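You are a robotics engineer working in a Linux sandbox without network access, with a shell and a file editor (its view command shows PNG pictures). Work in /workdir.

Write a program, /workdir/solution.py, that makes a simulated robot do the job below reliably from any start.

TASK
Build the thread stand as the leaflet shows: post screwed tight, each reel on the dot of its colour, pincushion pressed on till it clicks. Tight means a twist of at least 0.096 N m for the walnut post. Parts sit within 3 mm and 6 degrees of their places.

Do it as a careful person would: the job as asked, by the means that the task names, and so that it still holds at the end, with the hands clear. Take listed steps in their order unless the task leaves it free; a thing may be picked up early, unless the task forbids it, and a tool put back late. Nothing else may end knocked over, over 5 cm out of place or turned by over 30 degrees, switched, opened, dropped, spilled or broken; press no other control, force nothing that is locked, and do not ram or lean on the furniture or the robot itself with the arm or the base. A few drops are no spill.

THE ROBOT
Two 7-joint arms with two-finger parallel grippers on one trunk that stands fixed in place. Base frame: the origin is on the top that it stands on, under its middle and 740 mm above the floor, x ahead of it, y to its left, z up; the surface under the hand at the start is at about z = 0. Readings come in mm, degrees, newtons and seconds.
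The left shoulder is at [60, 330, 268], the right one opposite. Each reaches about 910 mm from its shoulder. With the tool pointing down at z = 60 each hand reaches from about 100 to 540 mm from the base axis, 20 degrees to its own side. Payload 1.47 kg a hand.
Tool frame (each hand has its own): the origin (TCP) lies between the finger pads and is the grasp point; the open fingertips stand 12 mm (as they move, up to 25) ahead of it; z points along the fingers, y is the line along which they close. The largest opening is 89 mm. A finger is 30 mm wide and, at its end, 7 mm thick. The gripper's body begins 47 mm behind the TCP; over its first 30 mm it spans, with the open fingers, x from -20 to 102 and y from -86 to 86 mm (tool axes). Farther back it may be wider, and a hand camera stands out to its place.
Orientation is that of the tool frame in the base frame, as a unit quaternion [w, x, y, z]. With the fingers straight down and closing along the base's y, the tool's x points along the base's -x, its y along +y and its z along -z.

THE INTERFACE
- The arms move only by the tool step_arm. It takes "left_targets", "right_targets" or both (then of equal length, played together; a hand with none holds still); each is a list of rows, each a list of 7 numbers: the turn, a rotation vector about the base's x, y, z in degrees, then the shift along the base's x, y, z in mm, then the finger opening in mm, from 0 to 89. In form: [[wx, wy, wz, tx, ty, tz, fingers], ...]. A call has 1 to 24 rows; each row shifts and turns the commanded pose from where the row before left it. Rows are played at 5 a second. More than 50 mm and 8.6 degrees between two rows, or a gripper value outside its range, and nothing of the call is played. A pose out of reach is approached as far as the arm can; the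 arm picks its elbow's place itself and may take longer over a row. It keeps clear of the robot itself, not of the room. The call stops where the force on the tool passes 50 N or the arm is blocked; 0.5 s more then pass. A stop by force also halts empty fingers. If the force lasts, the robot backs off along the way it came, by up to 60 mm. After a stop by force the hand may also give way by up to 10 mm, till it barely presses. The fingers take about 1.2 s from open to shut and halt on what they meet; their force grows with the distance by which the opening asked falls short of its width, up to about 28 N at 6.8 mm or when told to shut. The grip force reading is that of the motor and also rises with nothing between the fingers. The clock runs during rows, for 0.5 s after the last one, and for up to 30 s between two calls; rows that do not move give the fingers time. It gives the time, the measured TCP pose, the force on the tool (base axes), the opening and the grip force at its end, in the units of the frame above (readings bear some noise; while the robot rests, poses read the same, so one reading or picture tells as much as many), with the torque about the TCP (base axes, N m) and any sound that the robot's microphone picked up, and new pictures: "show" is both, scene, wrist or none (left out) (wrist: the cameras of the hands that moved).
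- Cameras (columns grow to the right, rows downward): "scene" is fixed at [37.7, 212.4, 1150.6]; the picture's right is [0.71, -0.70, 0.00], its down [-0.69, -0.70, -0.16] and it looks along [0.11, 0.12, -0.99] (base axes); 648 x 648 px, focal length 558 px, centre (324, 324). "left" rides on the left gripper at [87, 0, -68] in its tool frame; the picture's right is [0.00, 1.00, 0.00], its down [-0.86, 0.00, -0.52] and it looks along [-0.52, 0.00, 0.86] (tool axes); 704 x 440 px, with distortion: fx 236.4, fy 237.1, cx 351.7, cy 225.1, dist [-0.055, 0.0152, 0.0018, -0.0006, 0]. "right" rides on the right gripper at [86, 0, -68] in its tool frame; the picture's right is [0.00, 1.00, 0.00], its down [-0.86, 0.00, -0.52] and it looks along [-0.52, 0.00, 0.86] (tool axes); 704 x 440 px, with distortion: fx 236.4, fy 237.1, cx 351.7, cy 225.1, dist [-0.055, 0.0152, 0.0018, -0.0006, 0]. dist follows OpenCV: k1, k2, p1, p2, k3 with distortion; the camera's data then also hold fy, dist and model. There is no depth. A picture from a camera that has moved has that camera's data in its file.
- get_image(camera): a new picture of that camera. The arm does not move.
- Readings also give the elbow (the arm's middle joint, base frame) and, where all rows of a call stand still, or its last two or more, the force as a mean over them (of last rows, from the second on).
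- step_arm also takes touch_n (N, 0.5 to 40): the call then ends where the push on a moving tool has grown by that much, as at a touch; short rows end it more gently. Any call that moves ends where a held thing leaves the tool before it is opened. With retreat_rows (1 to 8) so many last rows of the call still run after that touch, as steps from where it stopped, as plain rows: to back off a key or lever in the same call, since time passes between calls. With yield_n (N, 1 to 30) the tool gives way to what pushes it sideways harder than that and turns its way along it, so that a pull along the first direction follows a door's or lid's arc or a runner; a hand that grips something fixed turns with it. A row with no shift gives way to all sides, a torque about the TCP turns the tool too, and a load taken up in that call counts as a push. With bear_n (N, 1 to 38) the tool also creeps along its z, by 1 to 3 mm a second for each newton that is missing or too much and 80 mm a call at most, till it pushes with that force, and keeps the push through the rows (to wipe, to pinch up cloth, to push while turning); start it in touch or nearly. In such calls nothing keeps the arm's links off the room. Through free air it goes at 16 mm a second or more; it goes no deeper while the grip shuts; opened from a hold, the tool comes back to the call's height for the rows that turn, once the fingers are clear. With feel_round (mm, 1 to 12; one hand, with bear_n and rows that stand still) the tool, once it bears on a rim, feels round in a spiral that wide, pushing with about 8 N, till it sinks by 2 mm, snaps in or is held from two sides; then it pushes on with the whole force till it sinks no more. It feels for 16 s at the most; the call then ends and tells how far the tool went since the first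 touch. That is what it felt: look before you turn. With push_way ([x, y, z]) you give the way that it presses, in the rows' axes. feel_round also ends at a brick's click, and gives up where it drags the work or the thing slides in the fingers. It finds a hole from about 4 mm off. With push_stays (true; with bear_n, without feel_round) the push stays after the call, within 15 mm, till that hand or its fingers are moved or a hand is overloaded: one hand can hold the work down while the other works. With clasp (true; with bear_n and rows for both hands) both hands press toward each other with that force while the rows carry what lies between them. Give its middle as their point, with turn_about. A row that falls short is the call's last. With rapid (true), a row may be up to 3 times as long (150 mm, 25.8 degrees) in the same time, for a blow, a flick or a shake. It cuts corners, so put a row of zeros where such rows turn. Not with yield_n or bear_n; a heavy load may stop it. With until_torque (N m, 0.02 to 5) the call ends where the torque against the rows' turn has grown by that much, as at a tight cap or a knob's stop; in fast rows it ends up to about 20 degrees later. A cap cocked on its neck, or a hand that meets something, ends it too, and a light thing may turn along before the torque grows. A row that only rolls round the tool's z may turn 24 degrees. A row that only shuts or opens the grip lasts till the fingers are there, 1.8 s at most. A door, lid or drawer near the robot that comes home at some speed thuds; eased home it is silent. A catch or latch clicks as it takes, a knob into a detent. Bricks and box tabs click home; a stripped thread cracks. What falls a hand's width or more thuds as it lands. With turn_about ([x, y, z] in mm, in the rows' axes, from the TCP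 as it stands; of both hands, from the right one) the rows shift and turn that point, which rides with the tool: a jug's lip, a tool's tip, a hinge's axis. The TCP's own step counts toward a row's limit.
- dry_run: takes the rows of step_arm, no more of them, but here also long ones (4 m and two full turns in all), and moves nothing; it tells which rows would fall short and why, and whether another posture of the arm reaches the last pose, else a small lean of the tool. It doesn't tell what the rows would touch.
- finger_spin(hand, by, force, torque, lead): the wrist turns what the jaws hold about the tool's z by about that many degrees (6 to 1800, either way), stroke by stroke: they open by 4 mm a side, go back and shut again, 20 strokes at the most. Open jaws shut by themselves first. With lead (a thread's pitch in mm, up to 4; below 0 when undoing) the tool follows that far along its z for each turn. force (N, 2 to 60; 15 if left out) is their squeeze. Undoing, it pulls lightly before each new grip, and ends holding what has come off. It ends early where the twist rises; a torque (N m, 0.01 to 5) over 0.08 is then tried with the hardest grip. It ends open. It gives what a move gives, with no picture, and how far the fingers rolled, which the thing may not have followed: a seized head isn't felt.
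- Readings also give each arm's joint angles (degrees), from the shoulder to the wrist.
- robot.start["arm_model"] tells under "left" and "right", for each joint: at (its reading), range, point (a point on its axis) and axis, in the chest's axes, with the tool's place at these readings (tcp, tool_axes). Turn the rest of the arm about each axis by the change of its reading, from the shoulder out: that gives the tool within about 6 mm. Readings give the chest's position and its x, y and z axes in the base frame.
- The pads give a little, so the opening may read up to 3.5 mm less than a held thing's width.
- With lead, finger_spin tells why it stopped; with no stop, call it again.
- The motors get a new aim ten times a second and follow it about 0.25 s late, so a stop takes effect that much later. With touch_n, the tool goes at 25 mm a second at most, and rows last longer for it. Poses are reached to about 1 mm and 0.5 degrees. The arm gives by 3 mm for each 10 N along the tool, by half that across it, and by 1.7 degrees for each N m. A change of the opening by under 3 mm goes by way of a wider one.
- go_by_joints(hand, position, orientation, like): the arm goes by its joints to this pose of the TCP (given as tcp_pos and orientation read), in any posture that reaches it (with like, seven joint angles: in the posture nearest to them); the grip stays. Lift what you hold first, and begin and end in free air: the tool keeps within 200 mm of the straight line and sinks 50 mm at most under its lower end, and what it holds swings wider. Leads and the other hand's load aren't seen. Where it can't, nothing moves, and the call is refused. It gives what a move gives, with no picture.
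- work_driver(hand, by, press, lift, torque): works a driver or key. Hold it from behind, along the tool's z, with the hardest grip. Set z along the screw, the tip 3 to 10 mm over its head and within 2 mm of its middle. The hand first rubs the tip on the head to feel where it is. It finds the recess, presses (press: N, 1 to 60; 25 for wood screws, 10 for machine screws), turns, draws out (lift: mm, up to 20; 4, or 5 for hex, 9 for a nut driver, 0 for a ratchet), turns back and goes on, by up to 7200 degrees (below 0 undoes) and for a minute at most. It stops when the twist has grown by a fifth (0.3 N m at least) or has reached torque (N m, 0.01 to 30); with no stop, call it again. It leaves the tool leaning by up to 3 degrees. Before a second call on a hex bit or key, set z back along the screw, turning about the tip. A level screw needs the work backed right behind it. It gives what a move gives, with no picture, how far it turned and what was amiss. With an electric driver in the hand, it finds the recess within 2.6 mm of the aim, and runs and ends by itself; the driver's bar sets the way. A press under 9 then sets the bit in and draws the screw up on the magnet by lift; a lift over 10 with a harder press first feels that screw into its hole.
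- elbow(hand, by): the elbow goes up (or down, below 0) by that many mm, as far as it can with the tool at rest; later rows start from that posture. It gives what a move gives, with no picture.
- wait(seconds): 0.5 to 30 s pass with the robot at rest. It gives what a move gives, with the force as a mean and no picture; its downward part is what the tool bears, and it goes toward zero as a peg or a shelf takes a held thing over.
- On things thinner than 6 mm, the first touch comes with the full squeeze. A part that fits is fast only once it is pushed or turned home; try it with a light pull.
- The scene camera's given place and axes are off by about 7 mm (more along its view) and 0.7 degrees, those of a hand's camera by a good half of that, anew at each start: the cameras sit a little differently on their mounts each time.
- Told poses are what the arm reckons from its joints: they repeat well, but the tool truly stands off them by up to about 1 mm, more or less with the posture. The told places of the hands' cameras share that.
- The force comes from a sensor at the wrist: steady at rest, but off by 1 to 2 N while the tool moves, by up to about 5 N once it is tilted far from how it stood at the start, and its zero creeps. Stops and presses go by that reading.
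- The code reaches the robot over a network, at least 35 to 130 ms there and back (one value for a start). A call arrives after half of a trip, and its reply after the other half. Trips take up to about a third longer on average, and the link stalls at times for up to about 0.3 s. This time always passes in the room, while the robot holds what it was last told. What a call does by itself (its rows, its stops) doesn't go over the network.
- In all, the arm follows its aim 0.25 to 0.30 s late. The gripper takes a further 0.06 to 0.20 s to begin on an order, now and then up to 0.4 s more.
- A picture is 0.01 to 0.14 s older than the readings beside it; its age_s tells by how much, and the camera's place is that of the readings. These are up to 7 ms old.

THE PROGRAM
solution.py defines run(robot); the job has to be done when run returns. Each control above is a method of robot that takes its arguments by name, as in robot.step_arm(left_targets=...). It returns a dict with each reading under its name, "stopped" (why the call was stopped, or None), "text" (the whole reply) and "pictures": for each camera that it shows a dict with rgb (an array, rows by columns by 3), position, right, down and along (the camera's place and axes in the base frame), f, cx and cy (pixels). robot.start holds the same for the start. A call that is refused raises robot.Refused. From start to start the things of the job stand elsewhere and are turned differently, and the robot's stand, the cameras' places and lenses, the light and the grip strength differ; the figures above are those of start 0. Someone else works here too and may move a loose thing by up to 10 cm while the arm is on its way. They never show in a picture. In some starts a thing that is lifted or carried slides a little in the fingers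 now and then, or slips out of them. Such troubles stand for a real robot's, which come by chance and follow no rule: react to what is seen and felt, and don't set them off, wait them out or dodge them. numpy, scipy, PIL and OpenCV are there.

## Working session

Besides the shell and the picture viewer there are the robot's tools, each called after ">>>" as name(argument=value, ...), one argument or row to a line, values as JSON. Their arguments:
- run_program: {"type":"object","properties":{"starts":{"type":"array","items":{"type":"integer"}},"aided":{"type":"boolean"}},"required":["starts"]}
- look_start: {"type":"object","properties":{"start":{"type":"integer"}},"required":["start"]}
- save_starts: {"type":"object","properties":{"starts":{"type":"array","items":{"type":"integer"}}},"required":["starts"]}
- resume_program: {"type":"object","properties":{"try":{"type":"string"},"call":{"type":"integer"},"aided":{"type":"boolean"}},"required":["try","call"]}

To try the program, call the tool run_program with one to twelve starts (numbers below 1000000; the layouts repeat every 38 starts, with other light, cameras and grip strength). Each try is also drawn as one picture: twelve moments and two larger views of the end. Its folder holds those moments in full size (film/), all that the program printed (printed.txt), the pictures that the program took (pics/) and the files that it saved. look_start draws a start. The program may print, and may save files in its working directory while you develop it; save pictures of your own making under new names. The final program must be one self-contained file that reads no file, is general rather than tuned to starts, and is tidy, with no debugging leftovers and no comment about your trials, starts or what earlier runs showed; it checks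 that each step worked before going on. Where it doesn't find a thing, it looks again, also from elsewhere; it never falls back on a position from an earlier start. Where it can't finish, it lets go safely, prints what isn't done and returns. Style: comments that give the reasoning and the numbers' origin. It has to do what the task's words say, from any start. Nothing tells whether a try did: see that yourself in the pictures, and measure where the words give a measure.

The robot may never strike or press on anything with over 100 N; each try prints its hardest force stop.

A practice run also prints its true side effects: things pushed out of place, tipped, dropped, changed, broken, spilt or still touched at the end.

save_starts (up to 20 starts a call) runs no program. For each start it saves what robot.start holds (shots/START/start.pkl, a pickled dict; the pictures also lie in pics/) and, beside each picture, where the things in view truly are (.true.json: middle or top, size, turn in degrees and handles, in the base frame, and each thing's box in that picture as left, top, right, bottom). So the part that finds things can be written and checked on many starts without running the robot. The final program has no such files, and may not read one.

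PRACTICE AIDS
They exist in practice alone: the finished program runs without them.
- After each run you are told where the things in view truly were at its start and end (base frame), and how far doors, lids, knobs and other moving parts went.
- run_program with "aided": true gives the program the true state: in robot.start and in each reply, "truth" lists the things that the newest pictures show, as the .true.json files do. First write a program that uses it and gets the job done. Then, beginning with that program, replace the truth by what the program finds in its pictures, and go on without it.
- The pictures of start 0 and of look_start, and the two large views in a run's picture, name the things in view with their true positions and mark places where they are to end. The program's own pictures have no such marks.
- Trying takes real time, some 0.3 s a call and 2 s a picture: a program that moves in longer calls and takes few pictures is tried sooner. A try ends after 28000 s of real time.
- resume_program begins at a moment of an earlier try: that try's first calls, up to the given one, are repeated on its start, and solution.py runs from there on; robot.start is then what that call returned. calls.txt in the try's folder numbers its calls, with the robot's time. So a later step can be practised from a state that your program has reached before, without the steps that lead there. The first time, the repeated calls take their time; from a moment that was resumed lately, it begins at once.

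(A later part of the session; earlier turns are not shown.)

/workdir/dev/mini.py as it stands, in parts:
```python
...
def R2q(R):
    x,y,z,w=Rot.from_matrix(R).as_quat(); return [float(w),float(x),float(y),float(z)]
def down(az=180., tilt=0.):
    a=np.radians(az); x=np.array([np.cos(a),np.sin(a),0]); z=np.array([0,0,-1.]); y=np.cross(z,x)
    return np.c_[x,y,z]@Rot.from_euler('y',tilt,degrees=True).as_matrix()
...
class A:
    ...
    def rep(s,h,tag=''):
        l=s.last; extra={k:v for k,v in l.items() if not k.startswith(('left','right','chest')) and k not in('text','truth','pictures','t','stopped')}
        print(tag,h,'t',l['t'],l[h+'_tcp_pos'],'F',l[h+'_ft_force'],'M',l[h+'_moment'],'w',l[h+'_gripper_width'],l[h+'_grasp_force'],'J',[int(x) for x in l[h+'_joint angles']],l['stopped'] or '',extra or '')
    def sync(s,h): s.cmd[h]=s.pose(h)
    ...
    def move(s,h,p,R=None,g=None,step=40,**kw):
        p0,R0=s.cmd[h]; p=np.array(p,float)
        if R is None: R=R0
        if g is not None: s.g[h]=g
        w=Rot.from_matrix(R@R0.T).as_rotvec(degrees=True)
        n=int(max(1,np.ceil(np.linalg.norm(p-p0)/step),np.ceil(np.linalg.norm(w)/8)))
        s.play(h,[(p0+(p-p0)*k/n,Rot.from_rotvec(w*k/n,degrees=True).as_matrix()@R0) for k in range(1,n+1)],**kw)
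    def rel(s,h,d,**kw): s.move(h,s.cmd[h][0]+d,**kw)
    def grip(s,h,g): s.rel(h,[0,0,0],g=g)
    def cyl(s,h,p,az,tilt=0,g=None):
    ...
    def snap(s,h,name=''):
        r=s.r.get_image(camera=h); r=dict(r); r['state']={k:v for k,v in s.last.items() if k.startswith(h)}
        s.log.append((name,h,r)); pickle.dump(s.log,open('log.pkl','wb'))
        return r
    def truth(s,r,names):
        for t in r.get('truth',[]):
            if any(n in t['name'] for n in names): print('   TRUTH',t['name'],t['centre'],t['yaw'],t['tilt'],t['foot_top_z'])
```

```bash
cd /workdir; d=$(ls -d runs/* | tail -1); cut -c1-420 $d/printed.txt | tail -n +12 | grep -v "^right_\|^left_\|^chest"
```

```text
 right t 20.8 [200.1, -173.7, 124.8] F [-0.4, 0.1, 0.0] M [-0.02, -0.05, 0.0] w 59.9 0.1 J [-52, 117, 120, 164, -67, 124, -175]  
 right t 22.7 [200.1, -173.7, 124.7] F [0.0, 0.0, 0.2] M [0.02, -0.09, 0.01] w 9.5 27.9 J [-52, 117, 120, 164, -67, 124, -175]  
 right t 24.6 [200.0, -174.3, 150.0] F [-0.2, 0.1, 0.1] M [-0.01, -0.02, 0.0] w 0.0 21.1 J [-51, 110, 125, 162, -61, 120, -175]  
 right t 25.4 [200.2, -174.3, 149.9] F [-0.3, -0.3, 0.2] M [0.03, -0.04, 0.0] w 0.0 21.1 J [-51, 110, 125, 162, -61, 120, -175] stopped in row 1 (right hand): the held thing left the tool; the commanded pose is now the measured one {'stopped in row 1 (right hand)': 'the held thing left the tool; the commanded pose is now the measured one'}
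 right t 26.3 [206.3, -160.5, 152.5] F [-0.4, -0.2, 0.3] M [0.03, -0.05, -0.01] w 0.0 21.3 J [-40, 117, 127, 158, -64, 129, -175]  
 right t 28.5 [235.4, 112.9, 139.1] F [-0.4, 0.0, -0.1] M [-0.01, -0.05, 0.01] w 0.0 21.4 J [4, 100, 113, 115, -88, 116, -175]  
   TRUTH walnut post [200.0, -175.0, 64.0] -87.0 0 [8.0, 120.0]
 right t 33.3 [238.1, 110.0, 99.5] F [-0.2, -0.1, 0.0] M [0.0, -0.02, 0.01] w 0.0 21.4 J [0, 94, 104, 117, -86, 105, -175]  
   TRUTH walnut post [200.0, -175.0, 64.0] -87.0 0 [8.0, 120.0]
spin right t 35.5 [238.0, 110.1, 99.6] F [0.0, 0.0, 0.1] M [0.0, -0.01, 0.01] w 0.0 21.7 J [0, 94, 104, 117, -86, 105, -175] the jaws are shut, and hold nothing {'fingers rolled': 0.0, 'strokes': 0}
fingers rolled: 0.0
strokes: 0
stopped: the jaws are shut, and hold nothing
   TRUTH iron stand foot [245.0, 200.0, 33.0] -90.0 0 [0.0, 66.0]
   TRUTH walnut post [200.0, -175.0, 64.0] -87.0 0 [8.0, 120.0]
spin right t 37.8 [238.0, 110.1, 99.6] F [-0.1, 0.0, 0.2] M [0.0, -0.01, 0.0] w 0.0 21.8 J [0, 94, 104, 117, -86, 105, -175] the jaws are shut, and hold nothing {'fingers rolled': 0.0, 'strokes': 0}
fingers rolled: 0.0
strokes: 0
stopped: the jaws are shut, and hold nothing
   TRUTH iron stand foot [245.0, 200.0, 33.0] -90.0 0 [0.0, 66.0]
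   TRUTH walnut post [200.0, -175.0, 64.0] -87.0 0 [8.0, 120.0]
spin right t 40.0 [238.0, 110.1, 99.6] F [-0.1, -0.1, 0.3] M [0.01, -0.01, 0.0] w 0.0 21.3 J [0, 94, 104, 117, -86, 105, -175] the jaws are shut, and hold nothing {'fingers rolled': 0.0, 'strokes': 0}
ight_mean force: [-0.05, -0.15, 0.31]
fingers rolled: 0.0
strokes: 0
stopped: the jaws are shut, and hold nothing
   TRUTH iron stand foot [245.0, 200.0, 33.0] -90.0 0 [0.0, 66.0]
   TRUTH walnut post [200.0, -175.0, 64.0] -87.0 0 [8.0, 120.0]
 right t 42.0 [238.0, 110.1, 99.5] F [0.0, -0.3, 0.3] M [0.04, 0.0, 0.01] w 70.3 0.0 J [0, 94, 104, 117, -86, 105, -175]  
 right t 43.2 [238.2, 109.9, 190.2] F [0.1, 0.1, 0.0] M [-0.01, 0.0, 0.0] w 70.3 0.2 J [2, 87, 113, 111, -77, 111, -175]  
   TRUTH iron stand foot [245.0, 200.0, 33.0] -90.0 0 [0.0, 66.0]
   TRUTH walnut post [200.0, -175.0, 64.0] -87.0 0 [8.0, 120.0]
```

```bash
cd /workdir; d=$(ls -d runs/* | tail -1); cut -c1-300 $d/printed.txt | head -12
```

```text
 left t 3.2 [59.2, 729.5, 329.8] F [0.1, 0.3, 0.4] M [-0.03, 0.04, 0.0] w 88.8 0.0 J [-52, -18, -31, 115, -9, 80, 8]  
 right t 5.4 [245.1, 199.3, 219.4] F [0.0, -0.2, -0.1] M [0.03, 0.01, 0.0] w 88.8 0.1 J [50, 19, 23, 95, -8, 67, -113]  
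 right t 6.5 [245.2, 199.2, 219.5] F [0.0, 0.1, 0.0] M [-0.01, 0.01, 0.0] w 88.8 0.1 J [51, 19, 22, 95, -7, 67, -102]  
 right t 7.4 [245.1, 199.2, 219.4] F [0.0, -0.1, -0.1] M [0.01, 0.0, 0.0] w 88.8 0.1 J [51, 19, 22, 95, -7, 67, -102]  
 right t 8.4 [245.1, 199.2, 219.4] F [-0.1, -0.1, -0.1] M [0.01, -0.02, 0.0] w 88.8 0.0 J [51, 19, 22, 95, -7, 67, -102]  
 right t 9.7 [244.8, 199.8, 109.8] F [0.1, 0.2, 0.1] M [-0.04, 0.02, 0.0] w 88.8 0.0 J [53, 26, 19, 104, -11, 51, -100]  
 right t 12.8 [244.3, 200.0, 110.0] F [-0.1, 0.0, -0.7] M [-0.01, 0.0, 0.02] w 88.8 0.1 J [25, 37, 54, 102, -35, 58, -175]  
 right t 14.4 [246.3, 199.5, 109.4] F [-0.3, 0.2, -0.2] M [-0.04, -0.04, 0.0] w 88.8 0.1 J [13, 88, 101, 98, -86, 100, -175]  
 right t 15.5 [246.2, 198.5, 186.4] F [0.2, -0.2, 0.3] M [0.03, 0.03, 0.0] w 88.8 0.1 J [18, 88, 113, 93, -87, 112, -175]  
 right t 16.3 [249.8, 186.6, 186.0] F [-0.1, -0.1, 0.1] M [0.01, -0.01, 0.0] w 88.8 0.0 J [16, 89, 113, 95, -86, 113, -175]  
 right t 19.3 [200.6, -174.3, 129.1] F [-0.2, 0.0, -0.1] M [-0.01, -0.03, 0.01] w 88.8 0.0 J [-51, 117, 121, 164, -66, 124, -175]  
 right t 20.8 [200.1, -173.7, 124.8] F [-0.4, 0.1, 0.0] M [-0.02, -0.05, 0.0] w 59.9 0.1 J [-52, 117, 120, 164, -67, 124, -175]  
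```

```bash
cd /workdir; cat > dev/e4.py <<'EOF'
import re
def run(robot):
    a=A(robot); h='right'
    def gj(h,p,R,like):
        a.last=robot.go_by_joints(hand=h,position=[float(v) for v in p],orientation=R2q(R),like=like); a.sync(h); a.rep(h,'gj')
    def dry(h,legs):
        p0,R0=a.cmd[h]; rows=[]
        for p,R in legs:
            p=np.array(p,float); rows.append([*map(float,Rot.from_matrix(R@R0.T).as_rotvec(degrees=True)),*map(float,p-p0),40]); p0,R0=p,R
        return robot.dry_run(**{h+'_targets':rows})['text']
    L=np.array([60,330,0.])
    gj(h,[400,-30,250],down(41),[41,0,0,120,0,60,0])
    for th in (45,90,135,165):
        gj('left',L+[430*np.cos(np.radians(th)),430*np.sin(np.radians(th)),330],down(th),[-th,0,0,120,0,60,0])
        for d in (-35,-90):
          u=np.array([np.cos(np.radians(d)),np.sin(np.radians(d)),0])
          for z,az in ((60,d),(150,d),(60,d+180),(150,d+180),(220,d+180)):
            t=dry(h,[(L+300*u+[30,0,250],down(60)),(L+280*u+[0,0,z],down(az)),(L+[0,0,z],down(az))])
            print(th,d,z,az,t[26:200])
    gj('left',L+[0,430,330],down(90),[-90,0,0,120,0,60,0])
    for z,az in ((60,0),(150,0),(300,0),(60,180),(150,180)):
        print('mast',z,az,dry(h,[([300,0,z],down(90)),([300,0,z],down(az)),([0,0,z],down(az))])[26:200])
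    F=np.array([245,200,0.]); 
    for z,azs in ((220,(50,-10,-80)),(110,(-80,-10,60))):
        for az in azs:
            a.cyl(h,F+[0,0,z],az); a.snap(h,'cal')
    a.cyl(h,F+[0,0,200],60)
    P=np.array([201,-175,0.])
    a.cyl(h,[330,-100,200],40,g=88)
    a.cyl(h,P+[0,0,200],100,g=88); a.snap(h,'post')
    a.move(h,P+[0,0,130]); a.snap(h,'post')
    a.move(h,P+[0,0,95],g=60,touch_n=5); a.snap(h,'post')
    a.grip(h,0); a.snap(h,'post held')
    a.rel(h,[0,0,25],step=5); a.rel(h,[0,0,80]); a.snap(h,'post held')
    a.cyl(h,F+[0,0,200],30); 
    a.move(h,F+[0,0,135]); r=a.snap(h,'post hover'); a.truth(r,['post'])
    a.rel(h,[0,0,-40],step=2,touch_n=4); r=a.snap(h,'post on'); a.truth(r,['post'])
    for k in range(3):
        a.last=robot.finger_spin(hand=h,by=720,force=20,torque=0.15,lead=1.25); a.rep(h,'spin'); a.sync(h); a.g[h]=a.last[h+'_gripper_width']
        r=a.snap(h,'post spun'); a.truth(r,['post','foot'])
        if a.last['stopped']: break
    a.grip(h,70); a.rel(h,[0,0,90]); r=a.snap(h,'post done'); a.truth(r,['post','foot'])
EOF
cat dev/mini.py dev/e4.py > solution.py
```

```text
(no output)
```

>>> run_program(
  starts=[0],
  aided=true,
)

```text
start 0: the program ran to its end; ended at 164 s after 88 calls; force stops 0; side effects: none; picture: runs/006_start0/film.png
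truly, at the start (base frame, mm): iron stand foot middle [245.0, 200.0, 33.0], turned -90.0 degrees; cotton reel middle [349.0, 416.0, 21.0], turned 61.0 degrees; cotton reel middle [400.0, 558.0, 21.0], turned -20.0 degrees; cotton reel middle [106.0, 575.0, 21.0], turned -124.0 degrees; cotton reel middle [220.0, 608.0, 29.0], turned -168.0 degrees; round tier middle [231.0, 30.0, 21.0], turned -90.0 degrees; steel thimble middle [126.0, 671.0, 11.0], turned -79.0 degrees; steel thimble middle [265.0, 578.0, 11.0], turned -98.0 degrees; walnut post middle [201.0, -175.0, 64.0], turned -90.0 degrees; pincushion middle [262.0, -172.0, 30.0], turned -125.0 degrees; thread stand leaflet middle [613.0, 192.0, 133.0], turned -88.0 degrees; spool board middle [205.0, 480.0, 4.0], turned -90.0 degrees; gingham napkin middle [559.0, -197.0, 20.0], its own corners [[464.0, -145.0, 1.0], [502.0, -244.0, 1.0], [565.0, -322.0, 1.0], [677.0, -142.0, 2.0]], 23% lying open; tier board middle [231.0, -55.0, 10.0], turned -90.0 degrees
truly, at the end (base frame, mm): iron stand foot middle [245.0, 200.0, 33.0], turned -90.0 degrees; cotton reel middle [349.0, 416.0, 21.0], turned 61.0 degrees; cotton reel middle [400.0, 558.0, 21.0], turned -20.0 degrees; cotton reel middle [106.0, 575.0, 21.0], turned -124.0 degrees; cotton reel middle [220.0, 608.0, 29.0], turned -168.0 degrees; round tier middle [231.0, 30.0, 21.0], turned -90.0 degrees; steel thimble middle [265.0, 578.0, 11.0], turned -98.0 degrees; walnut post middle [245.0, 200.0, 78.0], turned -157.0 degrees; pincushion middle [262.0, -172.0, 30.0], turned -125.0 degrees; tier board middle [231.0, -55.0, 10.0], turned -90.0 degrees; spool board middle [205.0, 480.0, 4.0], turned -90.0 degrees; thread stand leaflet middle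 [613.0, 192.0, 133.0], turned -88.0 degrees
 5, 163, 4, 73, -57]  
 right t 39.0 [201.3, -176.0, 130.3] F [-0.4, 0.0, 0.0] M [0.0, -0.05, 0.0] w 88.8 0.0 J [42, -51, 6, 173, 5, 59, -56]  
 right t 41.2 [201.2, -175.9, 95.6] F [-0.3, -0.2, 0.2] M [0.02, -0.05, 0.01] w 59.9 0.0 J [42, -46, 6, 177, 6, 49, -56]  
 right t 42.9 [200.9, -176.2, 95.3] F [0.0, 0.1, 0.4] M [0.04, -0.06, 0.0] w 22.7 27.7 J [42, -47, 6, 177, 6, 49, -56]  
 right t 44.6 [201.1, -176.2, 120.4] F [-0.2, 0.0, -0.9] M [0.0, -0.01, -0.01] w 22.7 27.6 J [42, -51, 6, 174, 5, 56, -56]  
 right t 45.6 [200.8, -175.8, 200.0] F [-0.1, -0.1, -0.6] M [0.0, -0.01, 0.0] w 22.7 27.9 J [42, -57, 5, 163, 4, 73, -56]  
 right t 48.5 [245.2, 199.6, 200.5] F [-0.2, 0.0, -0.7] M [-0.01, -0.02, 0.0] w 22.7 27.9 J [43, 21, 31, 97, -12, 64, 48]  
 right t 49.6 [244.9, 199.7, 135.4] F [-0.4, -0.2, -0.3] M [0.03, -0.05, -0.01] w 22.7 27.5 J [44, 25, 29, 102, -14, 55, 50]  
   TRUTH walnut post [245.0, 200.0, 104.0] -160.0 1 [48.0, 160.0]
 right t 52.7 [244.8, 199.7, 114.5] F [-0.5, 0.4, 0.3] M [0.07, 0.01, 0.02] w 22.7 28.1 J [45, 27, 29, 103, -16, 53, 51] stopped in row 12 (right hand): the force on the tool changed by as much as was asked; the commanded pose now lies on the row's line, as far along as the tool got {'stopped in row 12 (right hand)': "the force on the tool changed by as much as was asked; the commanded pose now lies on the row's line, as far along as the tool got"}
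   TRUTH walnut post [245.0, 200.0, 83.0] -160.0 0 [27.0, 139.0]
spin right t 102.9 [245.6, 199.9, 112.3] F [-0.1, 0.1, -0.1] M [-0.02, -0.02, 0.0] w 34.7 0.1 J [50, 26, 23, 103, -11, 53, 47]  {'fingers rolled': 720.0, 'strokes': 6}
   TRUTH iron stand foot [245.0, 200.0, 33.0] -90.0 0 [0.0, 66.0]
   TRUTH walnut post [245.0, 200.0, 81.0] -160.0 0 [25.0, 137.0]
spin right t 160.7 [246.2, 200.2, 109.2] F [-0.3, 0.1, -0.2] M [-0.02, -0.05, 0.0] w 34.7 0.0 J [51, 26, 21, 103, -10, 52, 45] the twist at the wrist rose to the torque asked for {'fingers rolled': 680.0, 'strokes': 7}
   TRUTH iron stand foot [245.0, 200.0, 33.0] -90.0 0 [0.0, 66.0]
   TRUTH walnut post [245.0, 200.0, 78.0] -157.0 0 [22.0, 134.0]
 right t 162.4 [246.2, 200.2, 109.2] F [-0.4, 0.2, -0.1] M [-0.03, -0.05, -0.01] w 69.7 0.0 J [51, 26, 21, 103, -10, 52, 45]  
 right t 163.6 [246.3, 199.9, 198.8] F [0.1, -0.4, -0.3] M [0.03, 0.02, 0.0] w 69.7 0.1 J [50, 20, 23, 97, -7, 64, 43]  
   TRUTH iron stand foot [245.0, 200.0, 33.0] -90.0 0 [0.0, 66.0]
   TRUTH walnut post [245.0, 200.0, 78.0] -157.0 0 [22.0, 134.0]
```

```bash
cd /workdir; d=$(ls -d runs/* | tail -1); cut -c1-330 $d/printed.txt | sed 's/no clear posture reaches the last pose from here/NP/; s/ and 0.0 degrees//'
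```

```text
gj right t 3.6 [399.9, -29.7, 249.7] F [0.4, 0.2, 0.0] M [-0.03, 0.04, 0.01] w 88.8 0.1 J [32, -3, 9, 117, 0, 66, 0]  
gj left t 7.1 [364.2, 634.2, 330.4] F [0.0, -0.1, 0.1] M [0.02, -0.01, -0.01] w 88.8 0.0 J [-43, -9, -1, 110, 0, 79, 0]  
45 -35 60 -35 t: row 3 (row 3: the arm would meet the other arm; short by 175.0 mm; NP)
45 -35 150 -35 t: row 3 (row 3: the arm would meet the other arm; short by 194.0 mm; NP)
45 -35 60 145 t: row 3 (row 3: the arm would meet the robot's body; short by 178.0 mm; NP)
45 -35 150 145 t: row 3 (row 3: the arm would meet the other arm; short by 239.0 mm; NP)
45 -35 220 145 t: row 3 (row 3: the arm would meet the other arm; short by 248.0 mm; NP)
45 -90 60 -90 t: row 2, 3 (row 2: the arm would meet the robot's body; short by 56.0 mm and 43.0 degrees; NP)
45 -90 150 -90 t: row 3 (row 3: the arm would meet the other arm; short by 163.0 mm; NP)
45 -90 60 90 t: row 2, 3 (row 2: the arm would meet the robot's body; short by 3.0 mm; NP)
45 -90 150 90 t: row 3 (row 3: the arm would meet the other arm; short by 187.0 mm; NP)
45 -90 220 90 t: row 3 (row 3: the arm would meet the other arm; short by 195.0 mm; NP)
gj left t 10.4 [61.1, 759.8, 330.5] F [0.0, 0.2, 0.0] M [-0.02, 0.01, 0.0] w 88.8 0.1 J [-86, -9, -3, 110, 0, 79, 0]  
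90 -35 60 -35 t: row 3 (row 3: the arm would meet the other arm; short by 158.0 mm; NP)
90 -35 150 -35 t: row 3 (row 3: the arm would meet the other arm; short by 174.0 mm; NP)
90 -35 60 145 t: row 3 (row 3: the arm would meet the robot's body; short by 178.0 mm; NP)
90 -35 150 145 t: row 3 (row 3: the arm would meet the other arm; short by 211.0 mm; NP)
90 -35 220 145 t: row 3 (row 3: the arm would meet the other arm; short by 230.0 mm; NP)
90 -90 60 -90 t: row 2, 3 (row 2: the arm would meet the robot's body; short by 56.0 mm and 43.0 degrees; NP)
90 -90 150 -90 t: row 3 (row 3: the arm would meet the robot's body; short by 127.0 mm; NP)
90 -90 60 90 t: row 2, 3 (row 2: the arm would meet the robot's body; short by 3.0 mm; NP)
90 -90 150 90 t: row 3 (row 3: the arm would meet the other arm; short by 168.0 mm; NP)
90 -90 220 90 t: row 3 (row 3: the arm would meet the other arm; short by 168.0 mm; NP)
gj left t 12.8 [-243.4, 633.0, 329.4] F [0.0, -0.3, -0.3] M [0.01, 0.0, 0.0] w 88.8 0.1 J [-130, -10, -4, 111, 0, 78, 0]  
135 -35 60 -35 t: row 3 (row 3: the arm would meet the robot's body; short by 125.0 mm; NP)
135 -35 150 -35 t: row 3 (row 3: the arm would meet the other arm; short by 130.0 mm; NP)
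135 -35 60 145 t: row 3 (row 3: the arm would meet the robot's body; short by 178.0 mm; NP)
135 -35 150 145 t: row 3 (row 3: the arm would meet the other arm; short by 163.0 mm; NP)
135 -35 220 145 t: row 3 (row 3: the arm would meet the other arm; short by 163.0 mm; NP)
135 -90 60 -90 t: row 2, 3 (row 2: the arm would meet the robot's body; short by 56.0 mm and 43.0 degrees; NP)
135 -90 150 -90 t: row 3 (row 3: the arm would meet the other arm; short by 134.0 mm; NP)
135 -90 60 90 t: row 2, 3 (row 2: the arm would meet the robot's body; short by 3.0 mm; NP)
135 -90 150 90 t: row 3 (row 3: the arm would meet the other arm; short by 176.0 mm; NP)
135 -90 220 90 t: row 3 (row 3: the arm would meet the other arm; short by 176.0 mm; NP)
gj left t 14.8 [-354.3, 439.9, 329.7] F [-0.4, -0.3, -0.2] M [0.03, -0.02, 0.0] w 88.8 0.0 J [-140, -10, -22, 110, -3, 79, 3]  
165 -35 60 -35 t: row 3 (row 3: the arm would meet the robot's body; short by 125.0 mm; NP)
165 -35 150 -35 t: row 3 (row 3: the arm would meet the other arm; short by 127.0 mm; NP)
165 -35 60 145 t: row 3 (row 3: the arm would meet the robot's body; short by 178.0 mm; NP)
165 -35 150 145 t: row 3 (row 3: the arm would meet the other arm; short by 168.0 mm; NP)
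165 -35 220 145 t: row 3 (row 3: the arm would meet the other arm; short by 168.0 mm; NP)
165 -90 60 -90 t: row 2, 3 (row 2: the arm would meet the robot's body; short by 56.0 mm and 43.0 degrees; NP)
165 -90 150 -90 t: row 3 (row 3: the arm would meet the other arm; short by 134.0 mm; NP)
165 -90 60 90 t: row 2, 3 (row 2: the arm would meet the robot's body; short by 3.0 mm; NP)
165 -90 150 90 t: row 3 (row 3: the arm would meet the other arm; short by 176.0 mm; NP)
165 -90 220 90 t: row 3 (row 3: the arm would meet the other arm; short by 176.0 mm; NP)
gj left t 18.4 [58.9, 759.8, 330.3] F [0.2, 0.0, 0.2] M [0.01, 0.03, 0.0] w 88.8 0.1 J [-88, -9, -1, 110, 0, 79, 0]  
mast 60 0 t: row 3 (row 3: the arm would meet the robot's body; short by 64.0 mm; NP)
mast 150 0 t: row 3 (row 3: the arm would meet the robot's body; short by 41.0 mm; NP; it does with the tool turned by [-21
mast 300 0 
mast 60 180 t: row 3 (row 3: the arm would meet the robot's body; short by 116.0 mm; NP)
mast 150 180 t: row 3 (row 3: the arm would meet the robot's body; short by 94.0 mm; NP)
 right t 20.8 [245.2, 199.5, 220.5] F [-0.1, -0.3, 0.0] M [0.05, -0.02, 0.01] w 88.8 0.1 J [51, 19, 23, 94, -8, 67, 26]  
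 right t 23.1 [244.9, 199.7, 220.5] F [0.0, -0.2, 0.3] M [0.03, 0.0, 0.0] w 88.8 0.1 J [57, 18, 15, 95, -5, 67, 84]  
 right t 25.6 [245.5, 199.8, 220.8] F [-0.1, 0.1, 0.2] M [-0.01, 0.0, 0.01] w 88.8 0.1 J [63, 17, 7, 95, -2, 66, 152]  
 right t 27.0 [245.3, 199.8, 111.0] F [-0.4, 0.2, 0.2] M [-0.03, -0.06, 0.0] w 88.8 0.0 J [64, 24, 7, 104, -3, 51, 152]  
 right t 29.6 [245.2, 199.6, 111.0] F [-0.3, 0.2, 0.1] M [-0.04, -0.05, 0.01] w 88.8 0.0 J [54, 25, 18, 104, -10, 51, 87]  
 right t 32.1 [245.2, 199.9, 110.1] F [0.1, 0.0, 0.0] M [-0.03, 0.03, 0.01] w 88.8 0.1 J [44, 28, 30, 103, -17, 52, 21]  
 right t 33.2 [245.6, 199.2, 200.5] F [-0.2, -0.3, 0.0] M [0.02, -0.03, 0.0] w 88.8 0.1 J [42, 21, 32, 97, -12, 64, 18]  
 right t 35.7 [330.2, -101.0, 200.3] F [-0.3, -0.4, 0.0] M [0.04, -0.03, -0.01] w 88.8 0.1 J [22, -21, 16, 142, 7, 58, -6]  
 right t 37.9 [201.4, -175.1, 200.1] F [-0.2, 0.2, 0.4] M [-0.03, -0.03, 0.0] w 88.8 0.0 J [41, -56, 5, 163, 4, 73, -57]  
 right t 39.0 [201.3, -176.0, 130.3] F [-0.4, 0.0, 0.0] M [0.0, -0.05, 0.0] w 88.8 0.0 J [42, -51, 6, 173, 5, 59, -56]  
 right t 41.2 [201.2, -175.9, 95.6] F [-0.3, -0.2, 0.2] M [0.02, -0.05, 0.01] w 59.9 0.0 J [42, -46, 6, 177, 6, 49, -56]  
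 right t 42.9 [200.9, -176.2, 95.3] F [0.0, 0.1, 0.4] M [0.04, -0.06, 0.0] w 22.7 27.7 J [42, -47, 6, 177, 6, 49, -56]  
 right t 44.6 [201.1, -176.2, 120.4] F [-0.2, 0.0, -0.9] M [0.0, -0.01, -0.01] w 22.7 27.6 J [42, -51, 6, 174, 5, 56, -56]  
 right t 45.6 [200.8, -175.8, 200.0] F [-0.1, -0.1, -0.6] M [0.0, -0.01, 0.0] w 22.7 27.9 J [42, -57, 5, 163, 4, 73, -56]  
 right t 48.5 [245.2, 199.6, 200.5] F [-0.2, 0.0, -0.7] M [-0.01, -0.02, 0.0] w 22.7 27.9 J [43, 21, 31, 97, -12, 64, 48]  
 right t 49.6 [244.9, 199.7, 135.4] F [-0.4, -0.2, -0.3] M [0.03, -0.05, -0.01] w 22.7 27.5 J [44, 25, 29, 102, -14, 55, 50]  
   TRUTH walnut post [245.0, 200.0, 104.0] -160.0 1 [48.0, 160.0]
 right t 52.7 [244.8, 199.7, 114.5] F [-0.5, 0.4, 0.3] M [0.07, 0.01, 0.02] w 22.7 28.1 J [45, 27, 29, 103, -16, 53, 51] stopped in row 12 (right hand): the force on the tool changed by as much as was asked; the commanded pose now lies on the row's line, as far along as the tool got {'stopped in row 12 (right hand)': "the force 
   TRUTH walnut post [245.0, 200.0, 83.0] -160.0 0 [27.0, 139.0]
spin right t 102.9 [245.6, 199.9, 112.3] F [-0.1, 0.1, -0.1] M [-0.02, -0.02, 0.0] w 34.7 0.1 J [50, 26, 23, 103, -11, 53, 47]  {'fingers rolled': 720.0, 'strokes': 6}
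   TRUTH iron stand foot [245.0, 200.0, 33.0] -90.0 0 [0.0, 66.0]
   TRUTH walnut post [245.0, 200.0, 81.0] -160.0 0 [25.0, 137.0]
spin right t 160.7 [246.2, 200.2, 109.2] F [-0.3, 0.1, -0.2] M [-0.02, -0.05, 0.0] w 34.7 0.0 J [51, 26, 21, 103, -10, 52, 45] the twist at the wrist rose to the torque asked for {'fingers rolled': 680.0, 'strokes': 7}
   TRUTH iron stand foot [245.0, 200.0, 33.0] -90.0 0 [0.0, 66.0]
   TRUTH walnut post [245.0, 200.0, 78.0] -157.0 0 [22.0, 134.0]
 right t 162.4 [246.2, 200.2, 109.2] F [-0.4, 0.2, -0.1] M [-0.03, -0.05, -0.01] w 69.7 0.0 J [51, 26, 21, 103, -10, 52, 45]  
 right t 163.6 [246.3, 199.9, 198.8] F [0.1, -0.4, -0.3] M [0.03, 0.02, 0.0] w 69.7 0.1 J [50, 20, 23, 97, -7, 64, 43]  
   TRUTH iron stand foot [245.0, 200.0, 33.0] -90.0 0 [0.0, 66.0]
   TRUTH walnut post [245.0, 200.0, 78.0] -157.0 0 [22.0, 134.0]
```

```bash
cd /workdir
python3 -c "
from PIL import Image
import pickle
L=pickle.load(open('runs/006_start0/log.pkl','rb'))
print([(i,l[0]) for i,l in enumerate(L)])
im=Image.new('RGB',(1600,1100))
for k,(i,box) in enumerate([(7,(252,120,452,395)),(8,(252,120,452,395)),(10,(252,120,452,395)),(11,(252,120,452,395)),(12,(252,120,452,395)),(15,(252,120,452,395)),(3,(252,120,452,395)),(0,(252,60,452,335))]):
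    im.paste(Image.fromarray(L[i][2]['pictures']['right']['rgb']).crop(box).rotate(180).resize((400,550),Image.BICUBIC),((k%4)*400,(k//4)*550))
im.save('/tmp/a.png')
im=Image.new('RGB',(470*4,294*5))
for i,s in enumerate(range(1,21)):
    im.paste(Image.open(f'shots/{s}/pics/000_'+('left' if s in(2,4,5,9,10,14,15,18,20) else 'right')+'.png').rotate(180).resize((470,294),Image.LANCZOS),((i%4)*470,(i//4)*294))
im.save('/tmp/b.png')
"
```

```text
[(0, 'cal'), (1, 'cal'), (2, 'cal'), (3, 'cal'), (4, 'cal'), (5, 'cal'), (6, 'post'), (7, 'post'), (8, 'post'), (9, 'post held'), (10, 'post held'), (11, 'post hover'), (12, 'post on'), (13, 'post spun'), (14, 'post spun'), (15, 'post done')]
```

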